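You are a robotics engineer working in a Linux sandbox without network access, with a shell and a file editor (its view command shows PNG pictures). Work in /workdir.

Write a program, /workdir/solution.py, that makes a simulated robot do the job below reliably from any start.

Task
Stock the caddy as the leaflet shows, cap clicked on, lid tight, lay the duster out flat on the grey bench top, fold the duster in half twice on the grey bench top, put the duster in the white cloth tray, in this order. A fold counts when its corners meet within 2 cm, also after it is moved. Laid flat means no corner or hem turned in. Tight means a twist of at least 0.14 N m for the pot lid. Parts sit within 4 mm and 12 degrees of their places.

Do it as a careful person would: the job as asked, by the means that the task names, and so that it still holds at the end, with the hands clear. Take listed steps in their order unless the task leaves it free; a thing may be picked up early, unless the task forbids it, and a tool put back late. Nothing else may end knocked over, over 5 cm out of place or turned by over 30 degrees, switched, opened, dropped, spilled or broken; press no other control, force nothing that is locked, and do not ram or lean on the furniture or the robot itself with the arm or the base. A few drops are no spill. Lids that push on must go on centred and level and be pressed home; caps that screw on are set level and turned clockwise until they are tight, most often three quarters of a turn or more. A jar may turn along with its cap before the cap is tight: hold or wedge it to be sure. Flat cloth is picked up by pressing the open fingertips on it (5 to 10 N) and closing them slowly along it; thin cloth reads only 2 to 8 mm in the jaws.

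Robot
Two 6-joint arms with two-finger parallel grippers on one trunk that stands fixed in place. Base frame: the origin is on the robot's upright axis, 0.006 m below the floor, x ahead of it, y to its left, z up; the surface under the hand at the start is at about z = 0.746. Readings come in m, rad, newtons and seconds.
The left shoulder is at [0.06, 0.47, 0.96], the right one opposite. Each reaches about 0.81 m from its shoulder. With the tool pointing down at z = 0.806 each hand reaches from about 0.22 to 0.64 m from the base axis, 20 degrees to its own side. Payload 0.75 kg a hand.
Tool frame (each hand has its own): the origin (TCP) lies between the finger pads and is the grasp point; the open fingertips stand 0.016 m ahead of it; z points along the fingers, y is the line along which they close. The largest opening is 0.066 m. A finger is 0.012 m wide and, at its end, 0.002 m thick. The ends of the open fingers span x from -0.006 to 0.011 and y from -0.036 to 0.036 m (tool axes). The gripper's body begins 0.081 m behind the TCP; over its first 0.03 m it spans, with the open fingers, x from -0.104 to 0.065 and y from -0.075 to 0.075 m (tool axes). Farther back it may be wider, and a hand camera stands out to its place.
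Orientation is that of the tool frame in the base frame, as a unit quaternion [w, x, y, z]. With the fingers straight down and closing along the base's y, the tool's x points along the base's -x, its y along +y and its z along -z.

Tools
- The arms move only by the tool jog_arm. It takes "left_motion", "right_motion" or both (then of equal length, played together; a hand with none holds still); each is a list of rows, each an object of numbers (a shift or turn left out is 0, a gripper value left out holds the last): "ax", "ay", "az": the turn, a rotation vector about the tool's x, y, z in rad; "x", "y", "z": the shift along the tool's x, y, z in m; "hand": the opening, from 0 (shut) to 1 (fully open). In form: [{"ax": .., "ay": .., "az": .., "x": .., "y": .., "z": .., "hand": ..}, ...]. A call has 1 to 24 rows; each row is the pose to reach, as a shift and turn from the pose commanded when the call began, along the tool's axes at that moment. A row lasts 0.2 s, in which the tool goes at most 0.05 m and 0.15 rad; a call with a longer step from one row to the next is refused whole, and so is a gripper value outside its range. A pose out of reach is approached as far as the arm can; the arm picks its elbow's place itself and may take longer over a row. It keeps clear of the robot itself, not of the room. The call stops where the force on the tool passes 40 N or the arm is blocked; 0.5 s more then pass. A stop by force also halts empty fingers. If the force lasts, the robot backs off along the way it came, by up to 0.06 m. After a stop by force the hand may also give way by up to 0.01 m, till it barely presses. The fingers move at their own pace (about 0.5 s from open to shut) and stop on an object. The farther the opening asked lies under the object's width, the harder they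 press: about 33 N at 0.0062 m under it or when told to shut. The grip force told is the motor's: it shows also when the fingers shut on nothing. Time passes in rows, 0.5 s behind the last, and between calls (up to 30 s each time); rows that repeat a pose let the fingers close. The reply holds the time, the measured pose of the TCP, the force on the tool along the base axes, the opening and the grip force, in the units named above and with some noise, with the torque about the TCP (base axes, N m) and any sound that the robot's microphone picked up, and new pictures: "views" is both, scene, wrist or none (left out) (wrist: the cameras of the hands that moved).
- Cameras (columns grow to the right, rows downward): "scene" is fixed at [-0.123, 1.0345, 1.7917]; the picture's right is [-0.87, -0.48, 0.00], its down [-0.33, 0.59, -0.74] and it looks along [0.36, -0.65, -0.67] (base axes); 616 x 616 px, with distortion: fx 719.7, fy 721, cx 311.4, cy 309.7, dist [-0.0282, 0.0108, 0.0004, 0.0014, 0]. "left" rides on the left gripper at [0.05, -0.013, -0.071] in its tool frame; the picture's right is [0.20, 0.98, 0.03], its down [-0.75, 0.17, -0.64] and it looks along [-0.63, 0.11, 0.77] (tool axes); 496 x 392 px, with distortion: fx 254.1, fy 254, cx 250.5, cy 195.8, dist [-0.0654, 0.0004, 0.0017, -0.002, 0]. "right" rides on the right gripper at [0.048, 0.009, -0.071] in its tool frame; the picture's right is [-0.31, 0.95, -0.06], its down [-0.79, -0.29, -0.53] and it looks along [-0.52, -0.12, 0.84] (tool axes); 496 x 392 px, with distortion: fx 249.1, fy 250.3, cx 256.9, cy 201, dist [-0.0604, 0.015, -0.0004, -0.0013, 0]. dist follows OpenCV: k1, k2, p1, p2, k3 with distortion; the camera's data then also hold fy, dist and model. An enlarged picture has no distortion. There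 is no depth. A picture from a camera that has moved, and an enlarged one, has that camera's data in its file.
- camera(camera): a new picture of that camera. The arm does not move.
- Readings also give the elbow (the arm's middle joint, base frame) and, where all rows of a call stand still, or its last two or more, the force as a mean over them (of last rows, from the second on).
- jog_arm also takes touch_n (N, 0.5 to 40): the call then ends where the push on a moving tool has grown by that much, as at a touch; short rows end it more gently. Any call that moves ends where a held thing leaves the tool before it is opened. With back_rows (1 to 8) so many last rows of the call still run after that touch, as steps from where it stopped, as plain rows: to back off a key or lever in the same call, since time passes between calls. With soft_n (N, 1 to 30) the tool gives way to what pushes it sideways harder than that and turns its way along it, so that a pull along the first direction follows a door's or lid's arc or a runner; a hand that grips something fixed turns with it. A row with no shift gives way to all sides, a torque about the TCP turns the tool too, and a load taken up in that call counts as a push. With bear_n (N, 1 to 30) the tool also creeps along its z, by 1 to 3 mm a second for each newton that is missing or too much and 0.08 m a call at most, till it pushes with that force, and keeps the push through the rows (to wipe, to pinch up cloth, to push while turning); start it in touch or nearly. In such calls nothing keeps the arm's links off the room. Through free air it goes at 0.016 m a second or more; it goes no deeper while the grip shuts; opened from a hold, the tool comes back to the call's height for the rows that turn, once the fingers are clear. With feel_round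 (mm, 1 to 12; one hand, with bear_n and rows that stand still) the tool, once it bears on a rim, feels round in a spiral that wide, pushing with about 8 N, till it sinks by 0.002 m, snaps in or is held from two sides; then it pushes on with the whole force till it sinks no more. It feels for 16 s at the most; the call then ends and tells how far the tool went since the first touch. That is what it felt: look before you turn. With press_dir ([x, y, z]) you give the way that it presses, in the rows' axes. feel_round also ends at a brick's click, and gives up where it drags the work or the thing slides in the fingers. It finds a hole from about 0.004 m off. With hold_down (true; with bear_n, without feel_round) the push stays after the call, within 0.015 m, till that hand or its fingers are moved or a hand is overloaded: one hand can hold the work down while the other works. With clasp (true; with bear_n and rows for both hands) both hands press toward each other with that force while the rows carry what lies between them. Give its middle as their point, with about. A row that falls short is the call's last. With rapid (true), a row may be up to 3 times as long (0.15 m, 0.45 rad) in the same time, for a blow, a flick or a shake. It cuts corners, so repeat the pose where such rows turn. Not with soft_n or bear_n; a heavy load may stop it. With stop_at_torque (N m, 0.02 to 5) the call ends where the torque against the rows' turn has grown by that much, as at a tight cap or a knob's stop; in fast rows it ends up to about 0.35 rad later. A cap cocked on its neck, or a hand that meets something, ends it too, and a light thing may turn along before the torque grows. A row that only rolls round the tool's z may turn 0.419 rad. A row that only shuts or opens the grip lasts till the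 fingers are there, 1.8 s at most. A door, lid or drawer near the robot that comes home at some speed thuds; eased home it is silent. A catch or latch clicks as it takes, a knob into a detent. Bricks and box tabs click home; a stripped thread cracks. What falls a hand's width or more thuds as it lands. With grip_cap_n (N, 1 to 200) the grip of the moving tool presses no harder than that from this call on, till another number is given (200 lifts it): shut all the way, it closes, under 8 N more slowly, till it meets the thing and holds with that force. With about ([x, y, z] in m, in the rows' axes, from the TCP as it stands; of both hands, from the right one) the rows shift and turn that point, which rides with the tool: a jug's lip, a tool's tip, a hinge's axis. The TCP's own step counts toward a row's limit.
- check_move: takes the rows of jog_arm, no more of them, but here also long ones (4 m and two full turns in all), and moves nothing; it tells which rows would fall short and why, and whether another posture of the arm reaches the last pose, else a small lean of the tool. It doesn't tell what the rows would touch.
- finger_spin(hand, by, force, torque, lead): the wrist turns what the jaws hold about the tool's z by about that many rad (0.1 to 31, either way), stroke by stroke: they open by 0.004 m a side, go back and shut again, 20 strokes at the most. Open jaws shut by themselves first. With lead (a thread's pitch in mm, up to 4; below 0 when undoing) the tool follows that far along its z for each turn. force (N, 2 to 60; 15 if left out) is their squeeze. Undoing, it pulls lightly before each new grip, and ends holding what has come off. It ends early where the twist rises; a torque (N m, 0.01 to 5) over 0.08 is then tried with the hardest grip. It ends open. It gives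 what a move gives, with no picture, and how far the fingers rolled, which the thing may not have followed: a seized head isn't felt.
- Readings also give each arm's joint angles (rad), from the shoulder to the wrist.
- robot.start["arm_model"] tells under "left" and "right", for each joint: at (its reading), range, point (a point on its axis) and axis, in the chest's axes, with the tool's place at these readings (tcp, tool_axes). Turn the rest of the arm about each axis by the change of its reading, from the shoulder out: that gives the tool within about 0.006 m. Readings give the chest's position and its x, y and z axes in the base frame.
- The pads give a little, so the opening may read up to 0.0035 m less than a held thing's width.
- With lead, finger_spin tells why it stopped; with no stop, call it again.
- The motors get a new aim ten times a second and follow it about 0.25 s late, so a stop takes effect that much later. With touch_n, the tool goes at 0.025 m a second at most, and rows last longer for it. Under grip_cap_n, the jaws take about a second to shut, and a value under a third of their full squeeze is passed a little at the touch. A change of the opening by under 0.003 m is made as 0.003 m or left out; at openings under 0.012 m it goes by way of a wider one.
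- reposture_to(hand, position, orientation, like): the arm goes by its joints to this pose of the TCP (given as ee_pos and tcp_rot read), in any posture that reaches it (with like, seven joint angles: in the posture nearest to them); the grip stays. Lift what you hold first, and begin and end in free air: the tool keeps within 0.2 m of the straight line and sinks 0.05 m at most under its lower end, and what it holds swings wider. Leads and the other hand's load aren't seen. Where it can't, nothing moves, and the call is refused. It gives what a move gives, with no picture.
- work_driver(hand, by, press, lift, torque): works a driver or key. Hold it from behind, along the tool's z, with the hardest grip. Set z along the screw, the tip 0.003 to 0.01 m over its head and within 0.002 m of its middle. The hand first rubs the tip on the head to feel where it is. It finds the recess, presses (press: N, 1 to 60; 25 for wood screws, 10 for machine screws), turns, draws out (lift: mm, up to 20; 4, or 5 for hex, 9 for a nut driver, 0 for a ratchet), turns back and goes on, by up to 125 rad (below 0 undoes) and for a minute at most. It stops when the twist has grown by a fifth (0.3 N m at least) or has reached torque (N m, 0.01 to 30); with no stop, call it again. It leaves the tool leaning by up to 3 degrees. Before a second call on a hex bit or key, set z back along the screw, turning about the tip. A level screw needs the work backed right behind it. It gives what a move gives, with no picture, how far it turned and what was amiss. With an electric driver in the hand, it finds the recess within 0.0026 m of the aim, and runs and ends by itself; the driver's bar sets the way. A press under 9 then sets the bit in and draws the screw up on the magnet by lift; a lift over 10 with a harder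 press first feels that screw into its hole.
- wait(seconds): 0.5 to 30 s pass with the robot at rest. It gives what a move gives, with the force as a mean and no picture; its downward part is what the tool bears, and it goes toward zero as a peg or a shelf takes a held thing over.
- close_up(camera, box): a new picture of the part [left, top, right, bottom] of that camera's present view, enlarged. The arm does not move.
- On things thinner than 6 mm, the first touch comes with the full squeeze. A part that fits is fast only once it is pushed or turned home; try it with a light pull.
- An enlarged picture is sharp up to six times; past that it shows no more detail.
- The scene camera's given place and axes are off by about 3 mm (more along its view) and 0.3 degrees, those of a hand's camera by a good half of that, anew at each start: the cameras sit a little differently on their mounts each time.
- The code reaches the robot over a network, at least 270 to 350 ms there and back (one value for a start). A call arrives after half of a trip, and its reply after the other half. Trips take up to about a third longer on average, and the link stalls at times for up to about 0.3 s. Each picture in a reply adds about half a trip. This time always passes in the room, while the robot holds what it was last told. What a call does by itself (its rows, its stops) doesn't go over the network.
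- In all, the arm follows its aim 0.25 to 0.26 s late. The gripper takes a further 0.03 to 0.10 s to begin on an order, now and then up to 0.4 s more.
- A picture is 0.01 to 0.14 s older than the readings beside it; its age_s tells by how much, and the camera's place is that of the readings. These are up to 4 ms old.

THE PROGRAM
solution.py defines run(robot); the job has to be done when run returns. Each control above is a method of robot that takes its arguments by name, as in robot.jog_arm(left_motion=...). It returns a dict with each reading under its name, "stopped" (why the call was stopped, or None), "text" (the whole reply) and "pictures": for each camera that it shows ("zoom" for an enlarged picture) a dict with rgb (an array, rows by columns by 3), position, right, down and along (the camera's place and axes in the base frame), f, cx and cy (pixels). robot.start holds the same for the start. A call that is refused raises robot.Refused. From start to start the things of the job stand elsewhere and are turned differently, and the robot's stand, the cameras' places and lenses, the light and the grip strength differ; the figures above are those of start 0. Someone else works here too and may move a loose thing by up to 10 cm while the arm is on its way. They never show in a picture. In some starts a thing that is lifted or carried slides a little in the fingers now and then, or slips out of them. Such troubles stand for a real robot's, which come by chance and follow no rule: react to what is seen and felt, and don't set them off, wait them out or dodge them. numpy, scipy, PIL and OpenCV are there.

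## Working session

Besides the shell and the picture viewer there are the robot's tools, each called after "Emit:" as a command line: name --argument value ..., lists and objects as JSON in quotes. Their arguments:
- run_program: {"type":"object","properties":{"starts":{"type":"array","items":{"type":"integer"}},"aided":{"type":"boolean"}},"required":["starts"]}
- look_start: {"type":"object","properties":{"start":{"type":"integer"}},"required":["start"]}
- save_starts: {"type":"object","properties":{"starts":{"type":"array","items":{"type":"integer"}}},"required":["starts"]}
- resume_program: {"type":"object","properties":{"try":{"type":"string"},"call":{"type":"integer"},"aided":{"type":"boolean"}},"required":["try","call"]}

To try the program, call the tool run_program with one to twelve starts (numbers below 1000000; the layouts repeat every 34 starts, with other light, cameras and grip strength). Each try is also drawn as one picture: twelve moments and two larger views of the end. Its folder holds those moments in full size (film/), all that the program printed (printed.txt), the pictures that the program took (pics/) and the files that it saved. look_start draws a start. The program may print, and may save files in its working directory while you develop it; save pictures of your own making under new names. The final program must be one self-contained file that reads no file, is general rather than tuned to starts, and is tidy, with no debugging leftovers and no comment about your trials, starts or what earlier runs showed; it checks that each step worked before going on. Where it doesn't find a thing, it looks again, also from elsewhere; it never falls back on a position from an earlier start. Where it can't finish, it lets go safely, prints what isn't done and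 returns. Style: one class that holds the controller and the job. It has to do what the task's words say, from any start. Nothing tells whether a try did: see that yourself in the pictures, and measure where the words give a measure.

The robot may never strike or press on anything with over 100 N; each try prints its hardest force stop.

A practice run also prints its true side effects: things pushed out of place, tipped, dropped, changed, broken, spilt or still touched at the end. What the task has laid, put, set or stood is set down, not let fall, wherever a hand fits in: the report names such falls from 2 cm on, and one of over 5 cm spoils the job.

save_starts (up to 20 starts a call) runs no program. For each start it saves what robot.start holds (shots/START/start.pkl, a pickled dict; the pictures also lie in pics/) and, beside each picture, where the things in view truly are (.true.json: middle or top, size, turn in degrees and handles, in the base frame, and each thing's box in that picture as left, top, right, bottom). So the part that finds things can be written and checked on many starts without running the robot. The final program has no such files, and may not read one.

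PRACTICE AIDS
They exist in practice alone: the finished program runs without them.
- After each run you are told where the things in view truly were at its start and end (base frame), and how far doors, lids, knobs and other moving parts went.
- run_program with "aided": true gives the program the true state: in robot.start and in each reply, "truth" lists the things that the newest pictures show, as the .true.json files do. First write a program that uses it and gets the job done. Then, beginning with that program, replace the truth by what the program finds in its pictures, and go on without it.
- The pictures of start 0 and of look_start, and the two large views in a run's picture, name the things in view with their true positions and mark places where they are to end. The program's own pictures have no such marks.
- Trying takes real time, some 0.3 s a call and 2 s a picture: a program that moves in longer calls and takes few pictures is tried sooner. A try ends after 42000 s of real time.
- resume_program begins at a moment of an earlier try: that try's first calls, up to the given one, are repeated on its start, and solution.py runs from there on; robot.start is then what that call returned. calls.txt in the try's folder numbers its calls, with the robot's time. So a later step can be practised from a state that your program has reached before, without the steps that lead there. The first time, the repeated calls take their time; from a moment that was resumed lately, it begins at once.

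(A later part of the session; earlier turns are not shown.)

Emit:
run_program --starts '[2,12,15,0,5,6,10,11]' --aided true

```text
start 2: the program ran to its end; ended at 905 s after 470 calls; force stops 1, the hardest at 40 N; side effects: care stone is still touched; picture: runs/026_start2/film.png
truly, at the start (base frame, m): care caddy middle [0.539, 0.125, 0.749], turned 73.0 degrees; spray can middle [0.279, 0.244, 0.785], turned -31.0 degrees; grease pot middle [0.565, 0.261, 0.76], turned -95.0 degrees; oil bottle middle [0.491, 0.307, 0.785], turned -130.0 degrees; wire brush middle [0.338, -0.409, 0.748], turned -113.0 degrees; brass rod middle [0.312, -0.421, 0.752], turned -119.0 degrees; polishing stone middle [0.272, -0.429, 0.748], turned 64.0 degrees; can cap middle [0.334, 0.07, 0.748], turned -27.0 degrees; pot lid middle [0.303, -0.064, 0.741], turned -66.0 degrees; duster middle [0.46, -0.123, 0.753], its own corners [[0.376, -0.062, 0.735], [0.371, -0.173, 0.737], [0.54, -0.132, 0.735], [0.522, -0.009, 0.741]], 27% lying open; grey bench top top [0.556, -0.123, 0.734], turned -91.0 degrees; white cloth tray top [0.553, -0.367, 0.738], turned -108.0 degrees; cloth tray middle [0.553, -0.367, 0.747], turned -108.0 degrees; tool rest middle [0.3, -0.386, 0.74], turned -116.0 degrees
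truly, at the end (base frame, m): care caddy middle [0.538, 0.125, 0.749], turned 73.0 degrees; spray can middle [0.502, 0.069, 0.792], turned -26.0 degrees; grease pot middle [0.538, 0.185, 0.767], turned 104.0 degrees; oil bottle middle [0.52, 0.126, 0.792], turned 152.0 degrees; wire brush middle [0.549, 0.055, 0.797], turned -33.0 degrees; brass rod middle [0.567, 0.11, 0.796], turned 51.0 degrees; polishing stone middle [0.342, -0.031, 0.83], turned 36.0 degrees; can cap middle [0.502, 0.069, 0.835], turned -11.0 degrees; pot lid middle [0.538, 0.185, 0.791], turned 54.0 degrees; duster middle [0.46, -0.123, 0.753], its own corners [[0.376, -0.062, 0.735], [0.371, -0.173, 0.737], [0.54, -0.132, 0.735], [0.522, -0.009, 0.741]], 27% lying open; grey bench top top [0.556, -0.123, 0.734], turned -91.0 degrees; white cloth tray top [0.553, -0.367, 0.738], turned -108.0 degrees; tool rest middle [0.309, -0.376, 0.74], turned -116.0 degrees; cloth tray middle [0.553, -0.367, 0.747], turned -108.0 degrees; leaflet middle [0.77, 0.189, 0.867], turned -95.0 degrees
Traceback (most recent call last):
  File "solution.py", line 1880, in run
    try: experiment(job)
         ~~~~~~~~~~^^^^^
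  File "solution.py", line 1887, in experiment
    j.achieve(j.stock,n,tries=5);j.mark(n)
    ~~~~~~~~~^^^^^^^^^^^^^^^^^^^
  File "solution.py", line 1779, in achieve
    raise RuntimeError(trouble)
RuntimeError: something is in the hand's way

start 12: the program ran to its end; ended at 635 s after 340 calls; force stops 0; side effects: none; picture: runs/026_start12/film.png
truly, at the start (base frame, m): care caddy middle [0.499, 0.303, 0.755], turned 55.0 degrees; spray can middle [0.323, 0.358, 0.791], turned 67.0 degrees; grease pot middle [0.311, 0.212, 0.766], turned -149.0 degrees; oil bottle middle [0.294, 0.286, 0.79], turned 75.0 degrees; wire brush middle [0.341, -0.337, 0.759], turned -56.0 degrees; brass rod middle [0.371, -0.328, 0.758], turned 121.0 degrees; polishing stone middle [0.278, -0.336, 0.755], turned 32.0 degrees; can cap middle [0.337, 0.155, 0.754], turned -18.0 degrees; pot lid middle [0.283, -0.064, 0.747], turned 3.0 degrees; duster middle [0.477, -0.029, 0.759], its own corners [[0.377, 0.009, 0.746], [0.415, -0.102, 0.741], [0.537, 0.01, 0.741], [0.463, 0.074, 0.741]], 27% lying open; grey bench top top [0.583, -0.016, 0.74], turned -89.0 degrees; white cloth tray top [0.547, -0.368, 0.744], turned -109.0 degrees; tool rest middle [0.35, -0.306, 0.746], turned -58.0 degrees
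truly, at the end (base frame, m): care caddy middle [0.498, 0.303, 0.755], turned 53.0 degrees; spray can middle [0.444, 0.262, 0.798], turned 54.0 degrees; grease pot middle [0.518, 0.361, 0.773], turned 126.0 degrees; oil bottle middle [0.48, 0.309, 0.797], turned 155.0 degrees; wire brush middle [0.484, 0.235, 0.803], turned -27.0 degrees; brass rod middle [0.521, 0.281, 0.802], turned -57.0 degrees; polishing stone middle [0.558, 0.333, 0.797], turned 54.0 degrees; can cap middle [0.444, 0.262, 0.841], turned 7.0 degrees; pot lid middle [0.518, 0.361, 0.797], turned -150.0 degrees; duster middle [0.477, -0.029, 0.759], its own corners [[0.377, 0.009, 0.746], [0.415, -0.102, 0.741], [0.537, 0.01, 0.741], [0.463, 0.074, 0.741]], 27% lying open; grey bench top top [0.583, -0.016, 0.74], turned -89.0 degrees; white cloth tray top [0.547, -0.368, 0.744], turned -109.0 degrees; tool rest middle [0.356, -0.304, 0.746], turned -57.0 degrees; cloth tray middle [0.547, -0.368, 0.753], turned -109.0 degrees; leaflet middle [0.772, 0.17, 0.873], turned -96.0 degrees

start 15: the program ran to its end; ended at 392 s after 215 calls; force stops 0; side effects: care oil is still touched; picture: runs/026_start15/film.png
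truly, at the start (base frame, m): care caddy middle [0.642, 0.257, 0.763], turned -103.0 degrees; spray can middle [0.347, -0.102, 0.798], turned -150.0 degrees; grease pot middle [0.572, 0.125, 0.774], turned -113.0 degrees; oil bottle middle [0.55, 0.414, 0.798], turned 157.0 degrees; wire brush middle [0.317, -0.426, 0.767], turned 135.0 degrees; brass rod middle [0.422, -0.409, 0.766], turned 136.0 degrees; polishing stone middle [0.372, -0.419, 0.766], turned 161.0 degrees; can cap middle [0.41, 0.219, 0.761], turned 9.0 degrees; pot lid middle [0.45, 0.11, 0.754], turned -49.0 degrees; duster middle [0.561, -0.129, 0.764], its own corners [[0.488, -0.042, 0.749], [0.457, -0.16, 0.749], [0.616, -0.148, 0.749], [0.622, -0.029, 0.749]], 30% lying open; grey bench top top [0.622, -0.092, 0.748], turned -91.0 degrees; white cloth tray top [0.633, -0.419, 0.752], turned -135.0 degrees; tool rest middle [0.382, -0.415, 0.754], turned -61.0 degrees; cloth tray middle [0.633, -0.419, 0.76], turned -135.0 degrees
truly, at the end (base frame, m): care caddy middle [0.634, 0.259, 0.775], turned -104.0 degrees; spray can middle [0.65, 0.32, 0.821], turned -97.0 degrees; grease pot middle [0.629, 0.199, 0.798], turned -102.0 degrees; oil bottle middle [0.631, 0.259, 0.82], turned -51.0 degrees; wire brush middle [0.317, -0.426, 0.767], turned 135.0 degrees; brass rod middle [0.422, -0.409, 0.766], turned 136.0 degrees; polishing stone middle [0.372, -0.419, 0.766], turned 161.0 degrees; can cap middle [0.635, 0.324, 0.862], turned 68.0 degrees; pot lid middle [0.622, 0.201, 0.82], turned -117.0 degrees; duster middle [0.561, -0.129, 0.764], its own corners [[0.488, -0.042, 0.749], [0.457, -0.16, 0.749], [0.616, -0.148, 0.749], [0.622, -0.029, 0.749]], 30% lying open; grey bench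 top top [0.622, -0.092, 0.748], turned -91.0 degrees; white cloth tray top [0.633, -0.419, 0.752], turned -135.0 degrees; leaflet middle [0.836, 0.228, 0.88], turned -92.0 degrees; tool rest middle [0.382, -0.415, 0.754], turned -61.0 degrees
Traceback (most recent call last):
  File "solution.py", line 1880, in run
    try: experiment(job)
         ~~~~~~~~~~^^^^^
  File "solution.py", line 1888, in experiment
    if n=='lid': j.achieve(j.tighten_lid,tries=2);j.mark('tight')
                 ~~~~~~~~~^^^^^^^^^^^^^^^^^^^^^^^
  File "solution.py", line 1779, in achieve
    raise RuntimeError(trouble)
RuntimeError: the caddy is not where it was

start 0: the program ran to its end; ended at 709 s after 399 calls; force stops 0; side effects: none; picture: runs/026_start0/film.png
truly, at the start (base frame, m): care caddy middle [0.354, 0.326, 0.761], turned -105.0 degrees; spray can middle [0.552, 0.159, 0.797], turned -88.0 degrees; grease pot middle [0.395, 0.075, 0.772], turned 38.0 degrees; oil bottle middle [0.459, 0.268, 0.796], turned -142.0 degrees; wire brush middle [0.396, -0.373, 0.764], turned 88.0 degrees; brass rod middle [0.362, -0.365, 0.764], turned -41.0 degrees; polishing stone middle [0.306, -0.371, 0.752], turned 27.0 degrees; can cap middle [0.496, 0.312, 0.759], turned -177.0 degrees; pot lid middle [0.374, -0.134, 0.752], turned 75.0 degrees; duster middle [0.518, -0.096, 0.763], its own corners [[0.414, -0.033, 0.747], [0.446, -0.16, 0.763], [0.577, -0.097, 0.747], [0.544, 0.026, 0.747]], 30% lying open; grey bench top top [0.581, -0.058, 0.746], turned -87.0 degrees; white cloth tray top [0.666, -0.353, 0.75], turned -114.0 degrees; tool rest middle [0.419, -0.374, 0.752], turned -91.0 degrees; cloth tray middle [0.666, -0.353, 0.758], turned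 -114.0 degrees
truly, at the end (base frame, m): care caddy middle [0.354, 0.326, 0.761], turned -110.0 degrees; spray can middle [0.393, 0.379, 0.803], turned -76.0 degrees; grease pot middle [0.35, 0.264, 0.779], turned -165.0 degrees; oil bottle middle [0.371, 0.324, 0.803], turned 149.0 degrees; wire brush middle [0.345, 0.396, 0.809], turned 70.0 degrees; brass rod middle [0.327, 0.34, 0.808], turned 69.0 degrees; polishing stone middle [0.304, 0.281, 0.803], turned 71.0 degrees; can cap middle [0.393, 0.379, 0.847], turned 174.0 degrees; pot lid middle [0.35, 0.264, 0.803], turned -139.0 degrees; duster middle [0.518, -0.096, 0.763], its own corners [[0.414, -0.033, 0.747], [0.446, -0.16, 0.763], [0.577, -0.097, 0.747], [0.544, 0.026, 0.747]], 30% lying open; grey bench top top [0.581, -0.058, 0.746], turned -87.0 degrees; tool rest middle [0.419, -0.374, 0.752], turned -91.0 degrees; cloth tray middle [0.666, -0.353, 0.758], turned -114.0 degrees

start 5: the program ran to its end; ended at 502 s after 262 calls; force stops 0; side effects: care oil on the floor; care pot is still touched; picture: runs/026_start5/film.png
truly, at the start (base frame, m): care caddy middle [0.59, 0.26, 0.763], turned -99.0 degrees; spray can middle [0.504, 0.235, 0.799], turned -144.0 degrees; grease pot middle [0.334, 0.009, 0.774], turned 47.0 degrees; oil bottle middle [0.426, 0.236, 0.799], turned -5.0 degrees; wire brush middle [0.337, -0.472, 0.765], turned 47.0 degrees; brass rod middle [0.3, -0.447, 0.763], turned 47.0 degrees; polishing stone middle [0.266, -0.418, 0.763], turned 47.0 degrees; can cap middle [0.42, 0.083, 0.762], turned 64.0 degrees; pot lid middle [0.515, 0.058, 0.755], turned -77.0 degrees; duster middle [0.461, -0.173, 0.765], its own corners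 [[0.348, -0.135, 0.749], [0.388, -0.242, 0.751], [0.538, -0.148, 0.749], [0.459, -0.051, 0.749]], 32% lying open; grey bench top top [0.573, -0.142, 0.748], turned -96.0 degrees; white cloth tray top [0.609, -0.366, 0.752], turned -101.0 degrees; tool rest middle [0.334, -0.408, 0.754], turned -133.0 degrees
truly, at the end (base frame, m): care caddy middle [0.579, 0.283, 0.763], turned -105.0 degrees; spray can middle [0.614, 0.338, 0.806], turned -139.0 degrees; grease pot middle [0.585, 0.225, 0.797], turned 124.0 degrees; oil bottle middle [0.149, 0.479, 0.023], turned -170.0 degrees; wire brush middle [0.337, -0.472, 0.765], turned 47.0 degrees; brass rod middle [0.3, -0.447, 0.763], turned 47.0 degrees; polishing stone middle [0.266, -0.418, 0.763], turned 47.0 degrees; can cap middle [0.42, 0.083, 0.762], turned 64.0 degrees; pot lid middle [0.515, 0.058, 0.755], turned -77.0 degrees; duster middle [0.461, -0.173, 0.765], its own corners [[0.348, -0.135, 0.749], [0.388, -0.242, 0.751], [0.538, -0.148, 0.749], [0.459, -0.051, 0.749]], 32% lying open; grey bench top top [0.573, -0.142, 0.748], turned -96.0 degrees; white cloth tray top [0.609, -0.366, 0.752], turned -101.0 degrees; leaflet middle [0.783, 0.121, 0.881], turned -94.0 degrees; cloth tray middle [0.609, -0.366, 0.761], turned -101.0 degrees; tool rest middle [0.334, -0.408, 0.754], turned -133.0 degrees
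Traceback (most recent call last):
  File "solution.py", line 1880, in run
    try: experiment(job)
         ~~~~~~~~~~^^^^^
  File "solution.py", line 1887, in experiment
    j.achieve(j.stock,n,tries=5);j.mark(n)
    ~~~~~~~~~^^^^^^^^^^^^^^^^^^^
  File "solution.py", line 1779, in achieve
    raise RuntimeError(trouble)
RuntimeError: the pot is stuck

start 6: the program ran to its end; ended at 204 s after 121 calls; force stops 0; side effects: none; picture: runs/026_start6/film.png
truly, at the start (base frame, m): care caddy middle [0.533, 0.333, 0.756], turned -65.0 degrees; spray can middle [0.43, 0.216, 0.792], turned -158.0 degrees; grease pot middle [0.333, 0.169, 0.767], turned -125.0 degrees; oil bottle middle [0.65, -0.024, 0.791], turned 52.0 degrees; wire brush middle [0.41, -0.355, 0.76], turned 63.0 degrees; brass rod middle [0.367, -0.371, 0.758], turned 86.0 degrees; polishing stone middle [0.324, -0.382, 0.747], turned -134.0 degrees; can cap middle [0.313, 0.02, 0.755], turned 52.0 degrees; pot lid middle [0.531, 0.073, 0.748], turned -174.0 degrees; duster middle [0.533, -0.136, 0.761], its own corners [[0.479, -0.066, 0.742], [0.455, -0.179, 0.756], [0.59, -0.144, 0.742], [0.596, -0.026, 0.761]], 24% lying open; grey bench top top [0.605, -0.113, 0.741], turned -89.0 degrees; white cloth tray top [0.617, -0.453, 0.745], turned -113.0 degrees; tool rest middle [0.413, -0.337, 0.747], turned -94.0 degrees; cloth tray middle [0.617, -0.453, 0.754], turned -113.0 degrees
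truly, at the end (base frame, m): care caddy middle [0.533, 0.333, 0.756], turned -65.0 degrees; spray can middle [0.522, 0.4, 0.799], turned -131.0 degrees; grease pot middle [0.333, 0.169, 0.767], turned -125.0 degrees; oil bottle middle [0.65, -0.024, 0.791], turned 52.0 degrees; wire brush middle [0.41, -0.355, 0.76], turned 63.0 degrees; brass rod middle [0.367, -0.371, 0.758], turned 86.0 degrees; polishing stone middle [0.324, -0.382, 0.747], turned -134.0 degrees; can cap middle [0.313, 0.02, 0.755], turned 52.0 degrees; pot lid middle [0.531, 0.073, 0.748], turned -174.0 degrees; duster middle [0.533, -0.136, 0.761], its own corners [[0.479, -0.066, 0.742], [0.455, -0.179, 0.756], [0.59, -0.144, 0.742], [0.596, -0.026, 0.761]], 24% lying open; grey bench top top [0.605, -0.113, 0.741], turned -89.0 degrees; white cloth tray top [0.617, -0.453, 0.745], turned -113.0 degrees; leaflet middle [0.798, 0.073, 0.874], turned -92.0 degrees; tool rest middle [0.413, -0.337, 0.747], turned -94.0 degrees; cloth tray middle [0.617, -0.453, 0.754], turned -113.0 degrees
Traceback (most recent call last):
  File "solution.py", line 1880, in run
    try: experiment(job)
         ~~~~~~~~~~^^^^^
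  File "solution.py", line 1887, in experiment
    j.achieve(j.stock,n,tries=5);j.mark(n)
    ~~~~~~~~~^^^^^^^^^^^^^^^^^^^
  File "solution.py", line 1779, in achieve
    raise RuntimeError(trouble)
RuntimeError: the oil is not where it was

start 10: the program ran to its end; ended at 732 s after 399 calls; force stops 0; side effects: none; picture: runs/026_start10/film.png
truly, at the start (base frame, m): care caddy middle [0.536, 0.245, 0.751], turned -79.0 degrees; spray can middle [0.428, 0.235, 0.787], turned -88.0 degrees; grease pot middle [0.364, 0.055, 0.762], turned -120.0 degrees; oil bottle middle [0.434, -0.025, 0.786], turned 90.0 degrees; wire brush middle [0.397, -0.353, 0.752], turned 116.0 degrees; brass rod middle [0.357, -0.346, 0.754], turned 106.0 degrees; polishing stone middle [0.308, -0.366, 0.742], turned 38.0 degrees; can cap middle [0.314, 0.115, 0.75], turned -160.0 degrees; pot lid middle [0.415, 0.313, 0.743], turned 8.0 degrees; duster middle [0.498, -0.13, 0.756], its own corners [[0.427, -0.069, 0.737], [0.423, -0.193, 0.744], [0.57, -0.126, 0.737], [0.545, -0.009, 0.737]], 28% lying open; grey bench top top [0.57, -0.095, 0.736], turned -85.0 degrees; white cloth tray top [0.627, -0.348, 0.74], turned -72.0 degrees; tool rest middle [0.375, -0.306, 0.742], turned -64.0 degrees; cloth tray middle [0.627, -0.348, 0.749], turned -72.0 degrees
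truly, at the end (base frame, m): care caddy middle [0.528, 0.248, 0.751], turned -83.0 degrees; spray can middle [0.538, 0.314, 0.794], turned -83.0 degrees; grease pot middle [0.554, 0.193, 0.769], turned -57.0 degrees; oil bottle middle [0.545, 0.255, 0.793], turned -161.0 degrees; wire brush middle [0.489, 0.307, 0.799], turned 52.0 degrees; brass rod middle [0.496, 0.248, 0.798], turned 4.0 degrees; polishing stone middle [0.506, 0.185, 0.793], turned 96.0 degrees; can cap middle [0.538, 0.314, 0.837], turned -133.0 degrees; pot lid middle [0.554, 0.193, 0.793], turned -24.0 degrees; duster middle [0.498, -0.13, 0.756], its own corners [[0.427, -0.069, 0.737], [0.423, -0.193, 0.744], [0.57, -0.126, 0.737], [0.545, -0.009, 0.737]], 28% lying open; grey bench top top [0.57, -0.095, 0.736], turned -85.0 degrees; white cloth tray top [0.627, -0.348, 0.74], turned -72.0 degrees; cloth tray middle [0.627, -0.348, 0.749], turned -72.0 degrees; tool rest middle [0.375, -0.306, 0.742], turned -64.0 degrees; leaflet middle [0.763, 0.182, 0.869], turned -81.0 degrees

start 11: the program ran to its end; ended at 368 s after 202 calls; force stops 0; side effects: none; picture: runs/026_start11/film.png
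truly, at the start (base frame, m): care caddy middle [0.56, 0.292, 0.76], turned -86.0 degrees; spray can middle [0.35, 0.332, 0.796], turned -1.0 degrees; grease pot middle [0.4, 0.181, 0.771], turned -61.0 degrees; oil bottle middle [0.41, 0.07, 0.795], turned 102.0 degrees; wire brush middle [0.35, -0.285, 0.764], turned 117.0 degrees; brass rod middle [0.291, -0.304, 0.763], turned 100.0 degrees; polishing stone middle [0.239, -0.301, 0.751], turned 7.0 degrees; can cap middle [0.433, 0.276, 0.758], turned 25.0 degrees; pot lid middle [0.555, 0.141, 0.751], turned 148.0 degrees; duster middle [0.428, -0.028, 0.764], its own corners [[0.34, 0.032, 0.746], [0.33, -0.066, 0.752], [0.518, -0.013, 0.746], [0.427, 0.072, 0.78]], 30% lying open; grey bench top top [0.553, -0.052, 0.745], turned -96.0 degrees; white cloth tray top [0.491, -0.425, 0.749], turned -117.0 degrees; tool rest middle [0.32, -0.263, 0.751], turned -57.0 degrees; cloth tray middle [0.491, -0.425, 0.757], turned -117.0 degrees
truly, at the end (base frame, m): care caddy middle [0.56, 0.292, 0.76], turned -86.0 degrees; spray can middle [0.574, 0.357, 0.803], turned 17.0 degrees; grease pot middle [0.4, 0.181, 0.771], turned -61.0 degrees; oil bottle middle [0.41, 0.07, 0.795], turned 102.0 degrees; wire brush middle [0.35, -0.285, 0.764], turned 117.0 degrees; brass rod middle [0.291, -0.304, 0.763], turned 100.0 degrees; polishing stone middle [0.239, -0.301, 0.751], turned 7.0 degrees; can cap middle [0.433, 0.276, 0.758], turned 25.0 degrees; pot lid middle [0.555, 0.141, 0.751], turned 148.0 degrees; duster middle [0.428, -0.028, 0.764], its own corners [[0.34, 0.032, 0.746], [0.33, -0.066, 0.752], [0.518, -0.013, 0.746], [0.427, 0.072, 0.78]], 30% lying open; grey bench top top [0.553, -0.052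, 0.745], turned -96.0 degrees; white cloth tray top [0.491, -0.425, 0.749], turned -117.0 degrees; tool rest middle [0.32, -0.263, 0.751], turned -57.0 degrees; leaflet middle [0.745, 0.256, 0.878], turned -95.0 degrees; cloth tray middle [0.491, -0.425, 0.757], turned -117.0 degrees
Traceback (most recent call last):
  File "solution.py", line 1880, in run
    try: experiment(job)
         ~~~~~~~~~~^^^^^
  File "solution.py", line 1887, in experiment
    j.achieve(j.stock,n,tries=5);j.mark(n)
    ~~~~~~~~~^^^^^^^^^^^^^^^^^^^
  File "solution.py", line 1779, in achieve
    raise RuntimeError(trouble)
RuntimeError: the oil was not found
```

```bash
cd /workdir; f(){ echo "== $1"; sed -e "s/('vs truth', /(/" -e 's/  */ /g' runs/026_start$1/notes.txt | awk "/$2/{p=1} p" | grep -vE "$4" | head -$3 | cut -c1-175; }; f 2 "MARK rod" 16 zzz; f 15 "MARK lid" 30 "track.*True"; f 5 "MARK can" 50 zzz
```

```text
== 2
[410 779.9] MARK rod real 698 cpu 36
[410 779.9] grip stone [ 4. 0. 42.] [-1. 0. -0.]
[412 784.1] rest 0.2195 ([16.7, -42.7, -0.0], -116.0, 0) 25.288
[412 784.1] sight stone 0.7226 ([4.0, -3.4, -0.3], 64.0, 98)
[415 789.8] pick stone [-1.32 -0.59 5.2 ] lean 0.1849 play 0.016 room 0.1469
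[415 789.8] FAILED stock ('stone',) the fingers don't get round the stone
[423 804.5] bar stone 0.6934 ([6.3, -2.2, -2.9], 64.0, 98)
[423 804.5] rest 0.2042 ([18.6, -29.7, -0.0], -116.0, 0) 18.0507
[423 804.5] grip stone [ 3.85 0. 30.93] [-0.96 0. -0.27]
[425 813.3] rest 0.2059 ([21.8, -43.5, -0.0], -116.0, 0) 21.4088
[425 813.3] sight stone 0.7192 ([4.6, -1.9, -2.4], 64.0, 98)
[428 819.3] >> jog_arm stopped in row 3 (right hand): the force on the tool passed its limit at 40 N (the readings are from after the stop); the commanded pose is now the meas
[428 819.3] FAILED stock ('stone',) stopped in row 3 (right hand): the force on the tool passed its limit at 40 N (the readings are from after the stop); the commanded pose is
[432 826.5] grip stone [ 3.37 0. 29.84] [-0.84 0. -0.54]
[434 828.6] rest 0.1979 ([13.1, -38.1, -0.0], -115.0, 0) 15.231
[434 828.6] sight stone 0.695 ([4.6, -2.5, -2.0], 66.0, 98)
== 15
[162 283.6] MARK lid real 243 cpu 14
[162 283.6] stroke 17 0.45
[169 298.8] twist 7.0 0.0 0.02 [ 3.1 -1.4 8.7] [-0.01, 0.12, 0.02] 0.0455 24.0
[173 305.8] REL [(-112.0, 0, 0.807), (-73.0, 0, 0.781), (-104.0, 0, 0.763)]
[178 317.3] twist 12.0 0.0 0.06 [-3.5 1. 13.7] [-0.01, -0.32, 0.06] 0.0453 23.5
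[182 324.9] REL [(156.0, 0, 0.807), (-73.0, 0, 0.781), (-104.0, 0, 0.763)]
[187 336.6] twist 12.0 0.0 0.0 [ 2.4 -0.1 17.5] [0.12, 0.04, 0.0] 0.0453 23.0
[191 343.8] REL [(64.0, 0, 0.806), (-73.0, 0, 0.781), (-104.0, 0, 0.763)]
[196 355.2] twist 12.0 0.0 0.07 [-5.4 1.9 13.7] [0.1, -0.28, 0.07] 0.0453 24.1
[199 362.2] RESYNC left [-39.66 -7.43 32.1 -18.21 -11.32 -41.24]
[200 362.2] REL [(-28.0, 18, 0.821), (-73.0, 18, 0.797), (-104.0, 18, 0.775)]
[200 362.2] track [0.05] False [-3.29 2.46 -0. ] ([5.6, 0.8, -12.0], -104.0, 18)
[200 362.2] track [0.06] False [1.95 3.88 0. ] ([10.9, 2.2, -12.0], -104.0, 18)
[200 362.2] FAILED tighten_lid () the caddy is not where it was
[203 369.2] RESYNC left [38.75 22.8 32.94 10.54 4.39 50.86]
[204 370.3] stroke 17 0.45
[211 383.8] twist 7.0 0.0 0.13 [-6.8 2.1 9. ] [0.08, -0.1, 0.13] 0.0455 24.7
[214 391.1] RESYNC left [-41.27 -5.21 -12.14 -15.49 -1.63 -49.32]
[215 391.1] REL [(-117.0, 18, 0.82), (-102.0, 18, 0.798), (-104.0, 18, 0.775)]
[215 391.1] track [0.03] False [-2.66 1.24 -0. ] ([4.5, -0.7, -12.0], -104.0, 18)
[215 391.1] track [0.05] False [2.41 1.29 0. ] ([9.6, -0.6, -12.0], -104.0, 18)
[215 391.1] FAILED tighten_lid () the caddy is not where it was
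[215 391.1] Traceback (most recent call last):
 File "solution.py", line 1880, in run
 try: experiment(job)
 ~~~~~~~~~~^^^^^
 File "solution.py", line 1888, in experiment
 if n=='lid': j.achieve(j.tighten_lid,tries=2);j.mark('tight')
 ~~~~~~~~~^^^^^^^^^^^^^^^^^^^^^^^
 File "solution.py", line 1779, in achieve
== 5
[88 142.9] MARK can real 121 cpu 11
[90 146.9] confirm oil left 0.8806 0.8687 [425.11 233.79 744.89] -0.0 ([0.3, -0.7, -1.0], -5.0, 0)
[92 149.1] confirm oil left 0.8613 0.9091 [425.18 234.09 744.89] -0.0 ([0.3, -0.4, -1.0], -5.0, 0)
[94 153.6] pick oil [-0.79 -0.23 0.73] lean 0.0 play 0.016 room 0.6299
[95 155.3] closed left oil 0.0266
[100 161.8] track [0.27] True [-0.29 0.36 -0. ] ([-0.1, 0.1, -0.0], -99.0, 0)
[100 161.8] load oil polish 0.2559 [ 0.99 -4.28 0.07]
[100 161.8] fit [0.58 0.3 ] [ 0.62 -3.69 -0.2 ] [ 0.37 -3.5 -0. ] ([0.3, -0.2, -0.9], -59.0, 1)
[102 166.2] over [ 0.77 0.69 -1.13]
[103 167.7] down [ 0.77 -2.15 -2.04] [ 9.2 -3.1 7.9]
[104 169.4] sink [ 1.06 -5.41 19.51] [ 3.6 -2.9 8.7]
[106 174.4] sink [ 0.3 -8.58 17.16] [-9.3 1.6 6.1]
[108 179.3] sink [ -0.58 -12.55 13.16] [-0.5 -2.5 5.2]
[109 181.3] sink [ -1.25 -14.44 10.86] [-2.5 -2.5 7. ]
[110 183.5] sink [ -1.8 -15.4 9.78] [-8.4 0.9 4. ]
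[111 186.7] FAILED stock ('oil',) the oil is stuck
[118 200.1] track [0.23] True [-1.98 1.44 0. ] ([-0.1, -0.5, 0.0], -99.0, 0)
[118 200.1] load oil polish 0.1445 [-0.58 -5.3 1.81]
[118 200.1] fit [0.28 0. ] [-0.79 -5.37 1.99] [-0.37 0.85 -0. ] ([-2.2, -10.3, 1.9], 120.0, 40)
[120 204.2] over [0.6 0.25 4.57]
[121 206.1] down [ 0.54 0.63 -4.03] [ 2.9 -1.4 1.8]
[122 207.7] sink [ 2.69 5.28 14.14] [-11.3 6. 6.2]
[123 209.6] sink [ 2.93 8.14 11.4 ] [-7.1 5.2 9.4]
[124 211.5] sink [ 3.35 8.86 10.81] [-1.5 3.6 14.8]
[126 216.5] sink [ 3.98 8.6 10.33] [-4.5 4.7 14.5]
[128 221.5] sink [3.69 8.52 9.71] [-10.6 5.3 14.9]
[129 224.6] FAILED stock ('oil',) the oil is stuck
[137 241.6] track [0.22] True [ 0.96 -1.21 0. ] ([-0.1, -0.7, 0.0], -98.0, 0)
[137 241.6] load oil polish 0.1599 [1.52 2.63 4.76]
[137 241.6] fit [0.47 0. ] [1.54 3.01 4.6 ] [-0.16 3.94 0. ] ([7.0, 9.0, 6.3], -80.0, 47)
[139 246.2] over [ 3.09 -0.98 6.88]
[140 248.3] down [ 0.85 -0.6 -0.62] [-5.3 1.5 2.9]
[141 251.3] down [-2.11 -4.56 -3. ] [ 2.9 -3.5 3.3]
[142 253.0] sink [-5.02 -9.4 14.73] [-3. -0.9 7.8]
[143 254.9] sink [ -9.34 -15.43 4.94] [-2.7 -3.2 10.1]
[144 257.0] sink [ -9.55 -15.31 4.7 ] [-15.4 3.4 14.4]
[146 262.4] sink [ -7.7 -15.52 3.29] [-8.9 0.1 11.6]
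[148 267.5] sink [ -8.09 -15.54 2.99] [-7.4 -2.8 11.7]
[152 274.2] seat oil 0.3484 [-0.92 -1.79 -0.7 ] 6.8057 ([23.4, 27.7, 13.0], -32.0, 89)
[152 274.2] MARK oil real 251 cpu 13
[155 281.0] confirm pot left 1.0 1.0 [332.59 6.68 744.89] 0.0 ([-0.4, -0.8, 0.0], 47.0, 0)
[157 283.2] confirm pot left 1.0 1.0 [332.64 6.43 744.89] 0.0 ([-0.4, -1.0, 0.0], 47.0, 0)
[159 287.2] pick pot [ 1.76 1.04 -0.34] lean 0.2 play 0.016 room 0.4335
[160 289.3] closed left pot 0.0428
[166 299.9] track [0.42] True [2.92 0.88 0. ] ([-0.2, 0.2, 0.0], -98.0, 0)
[166 299.9] load pot polish 0.4417 [-0.15 -1.15 0.69]
[166 299.9] fit [1. 0.11] [ 0.1 -0.81 0.97] [-0.53 0.35 0. ] ([-0.3, -0.3, 0.8], 143.0, 0)
[168 304.2] over [-0.51 -9.46 9.25]
[169 306.8] down [ -3.81 -15.94 1.09] [-0.4 -6.2 8. ]
[170 310.0] down [ -4.47 -15. 0.87] [-2. -5.5 7.8]
```

```bash
cd /workdir && tmp/n.sh '026_start6' 'oil' 150 | head -20; tmp/n.sh '026_start11' 'oil' 150 | head -12
```

```text
== 026_start6
[17 7.9] confirm oil scene 0.9839 0.8687 [646.8 -30.86 741.78] -0.0 ([-1.6, -1.6, -0.0], 52.0, 0)
[84 141.1] FAILED stock ('oil',) the oil is not where it was
[92 154.5] confirm oil scene 0.9872 0.8687 [646.79 -30.84 741.78] -0.0 ([-1.6, -1.6, -0.0], 52.0, 0)
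[94 159.5] FAILED stock ('oil',) the oil is not where it was
[101 169.1] confirm oil scene 0.9867 0.8687 [646.8 -30.86 741.78] -0.0 ([-1.6, -1.6, -0.0], 52.0, 0)
[103 174.3] FAILED stock ('oil',) the oil is not where it was
[110 183.7] confirm oil scene 0.9867 0.8788 [646.76 -30.81 741.78] -0.0 ([-1.6, -1.5, -0.0], 52.0, 0)
[112 188.9] FAILED stock ('oil',) the oil is not where it was
[119 198.3] confirm oil scene 0.9855 0.8788 [646.78 -30.84 741.78] -0.0 ([-1.6, -1.6, -0.0], 52.0, 0)
[121 203.3] FAILED stock ('oil',) the oil is not where it was
RuntimeError: the oil is not where it was
== 026_start11
[63 106.2] confirm oil left 0.7115 0.4747 [398. 181.13 745.14] -0.0 ([-10.7, 112.3, 0.0], 102.0, 0)
[114 197.4] FAILED stock ('oil',) the oil was not found
[136 239.9] FAILED stock ('oil',) the oil was not found
[158 282.4] FAILED stock ('oil',) the oil was not found
[180 325.2] FAILED stock ('oil',) the oil was not found
[202 367.7] FAILED stock ('oil',) the oil was not found
RuntimeError: the oil was not found
```

```bash
cd /workdir && cat > tmp/show.py <<'E'
"""show.py COLS W item... ; item = RUN:N (view of call N), RUN:fN (fit pictures of call N), or a file"""
from dev.util import *
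cols,w=int(sys.argv[1]),int(sys.argv[2]);ims=[];C={}
for a in sys.argv[3:]:
    if ':' not in a: L=[cv2.imread(a)]
    else:
        run,ns=a.split(':');L=[]
        for n in ns.split(','):
            if n[0]=='f': L+=[cv2.imread(f) for f in sorted(glob.glob(f'runs/{run}/fit_{int(n[1:]):03d}_*'))]
            else:
                V=C.setdefault(run,None) or views(run);C[run]=V;k=max(k for k in V if k<=int(n));L.append(bgr(load(V[k])['image']))
    for im in L:
        s=w/max(im.shape[:2]);im=cv2.resize(im,None,fx=s,fy=s,interpolation=cv2.INTER_AREA);cv2.putText(im,a[-22:],(3,12),0,.4,(255,255,255));ims.append(im)
H=max(i.shape[0] for i in ims);ims=[np.pad(i,((0,H-i.shape[0]),(0,w-i.shape[1]),(0,0))) for i in ims]
while len(ims)%cols: ims.append(ims[0]*0)
cv2.imwrite('tmp/o.png',np.vstack([np.hstack(ims[i:i+cols]) for i in range(0,len(ims),cols)]))
E
python tmp/show.py 3 480 026_start5:f100 026_start6:84 026_start11:8,63 026_start15:191,200 026_start2:f412,423; head -30 runs/026_start11/notes.txt | cut -c1-150;  tmp/n.sh '026_start2' 'rest|FAILED' 150 | head -30
```

```text
[6 7.1] search_caddy [1.] True [0.56 0.28 0.75]
[9 7.1] confirm leaflet scene 0.9107 0.6873 [651.81 261.03 745.14] -95.4385 
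[9 7.1]    first 0.8483
[9 7.1] duster 0.7943 ('vs truth', [15.2, 4.6, 23.5], None, None)
[10 7.1] confirm tray scene 0.7243 0.9673 [ 490.51 -426.61  745.14] 62.4614 ('vs truth', [6.3, 0.4, 0.5], -117.0, 0)
[10 7.1]    first 0.6852
[11 7.1] confirm rest scene 0.8191 0.5819 [ 315.8  -259.07  745.14] 123.1867 ('vs truth', [1.1, 4.4, -0.0], -57.0, 0)
[11 7.1]    first 0.7896
[12 7.1] confirm lid scene 1.0 0.9647 [554.51 138.54 745.14] 0.0 ('vs truth', [1.2, 0.1, 0.2], 148.0, 0)
[12 7.1]    first 0.9558
[13 7.1] confirm cap scene 1.0 1.0 [432.63 273.77 745.14] 0.0 ('vs truth', [0.1, -0.7, 0.5], 25.0, 0)
[13 7.1]    first 0.8897
[14 7.1] confirm can scene 0.7907 0.8718 [350.74 329.4  745.14] -0.0 ('vs truth', [0.7, -1.9, -0.5], -1.0, 0)
[14 7.1]    first 0.6567
[15 7.1] confirm pot scene 1.0 1.0 [400.18 178.85 745.14] 0.0 ('vs truth', [1.5, -1.0, 0.0], -61.0, 0)
[15 7.1]    first 0.9057
[20 22.0] calib right [1.] [-13.47  16.8   18.25]
[24 27.6] calib right [1.] [-3.81 -1.48 -5.88]
[26 33.1] calib right [0.99] [ 0.61 -0.28  1.11]
[28 36.4] calib right [0.98] [ 1.1  -0.62 -0.9 ]
[30 42.1] calib right [0.99] [-1.05  0.94 -0.36]
[32 45.0] calib right [1.] [-0.18 -0.47 -0.53]
[34 48.1] calib right [1.] [ 0.05  0.19 -0.26]
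[34 48.1] calibrated right 7 [ 0.    0.43  0.22 -3.61 -0.71 -0.92] [-0.87 -1.82  0.91 -0.37 -0.    0.36  0.93  0.47 -1.26 -0.31 -0.32  1.46 -0.03 -0.1
[39 58.2] calib left [1.] [-16.45  -4.46  -5.05]
[43 64.9] calib left [0.9] [-1.13  6.23 -4.14]
[45 69.5] calib left [0.99] [-0.53  0.13 -0.64]
[47 73.6] calib left [0.99] [ 0.18 -0.79 -0.76]
[50 81.3] calib left [1.] [-1.2  -0.47 -0.63]
[52 85.6] calib left [0.99] [-0.25  0.07  0.19]
== 026_start2
[12 5.4] confirm rest scene 0.2891 0.1724 [503.88 309.73 730.47] 3.9676 ([203.7, 689.9, -0.0], -116.0, 0)
[67 110.3] confirm rest left 0.2376 0.2845 [ 342.15 -385.87 730.47] -1.405 ([44.8, -6.4, -0.0], -116.0, 0)
[77 129.9] confirm rest right 0.497 0.181 [ 327.68 -378.28 730.47] 21.5816 ([30.3, 1.1, -0.0], -116.0, 0)
[78 129.9] confirm rest right 0.1264 0.0819 [597.64 352.96 730.47] 151.3847 ([297.3, 733.5, 0.0], -116.0, 0)
[249 457.6] rest 0.3124 ([33.4, -17.5, -0.0], -116.0, 0) 13.7925
[251 470.9] rest 0.3395 ([41.1, -31.2, -0.0], -116.0, 0) 14.2664
[251 470.9] FAILED stock ('brush',) the brush can't be taken this way
[258 482.4] rest 0.3395 ([42.6, -34.8, -0.0], -116.0, 0) 14.2606
[289 547.7] FAILED stock ('brush',) the brush is stuck
[320 609.1] FAILED stock ('brush',) the brush is stuck
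[371 703.6] rest 0.2543 ([38.3, -9.7, -0.0], -116.0, 0) 15.1215
[412 784.1] rest 0.2195 ([16.7, -42.7, -0.0], -116.0, 0) 25.288
[415 789.8] FAILED stock ('stone',) the fingers don't get round the stone
[423 804.5] rest 0.2042 ([18.6, -29.7, -0.0], -116.0, 0) 18.0507
[425 813.3] rest 0.2059 ([21.8, -43.5, -0.0], -116.0, 0) 21.4088
[428 819.3] FAILED stock ('stone',) stopped in row 3 (right hand): the force on the tool passed its limit at 40 N (the readings are from after the sto
[434 828.6] rest 0.1979 ([13.1, -38.1, -0.0], -115.0, 0) 15.231
[447 859.5] FAILED stock ('stone',) something is in the hand's way
[459 883.7] FAILED stock ('stone',) something is in the hand's way
[470 905.1] FAILED stock ('stone',) something is in the hand's way
```

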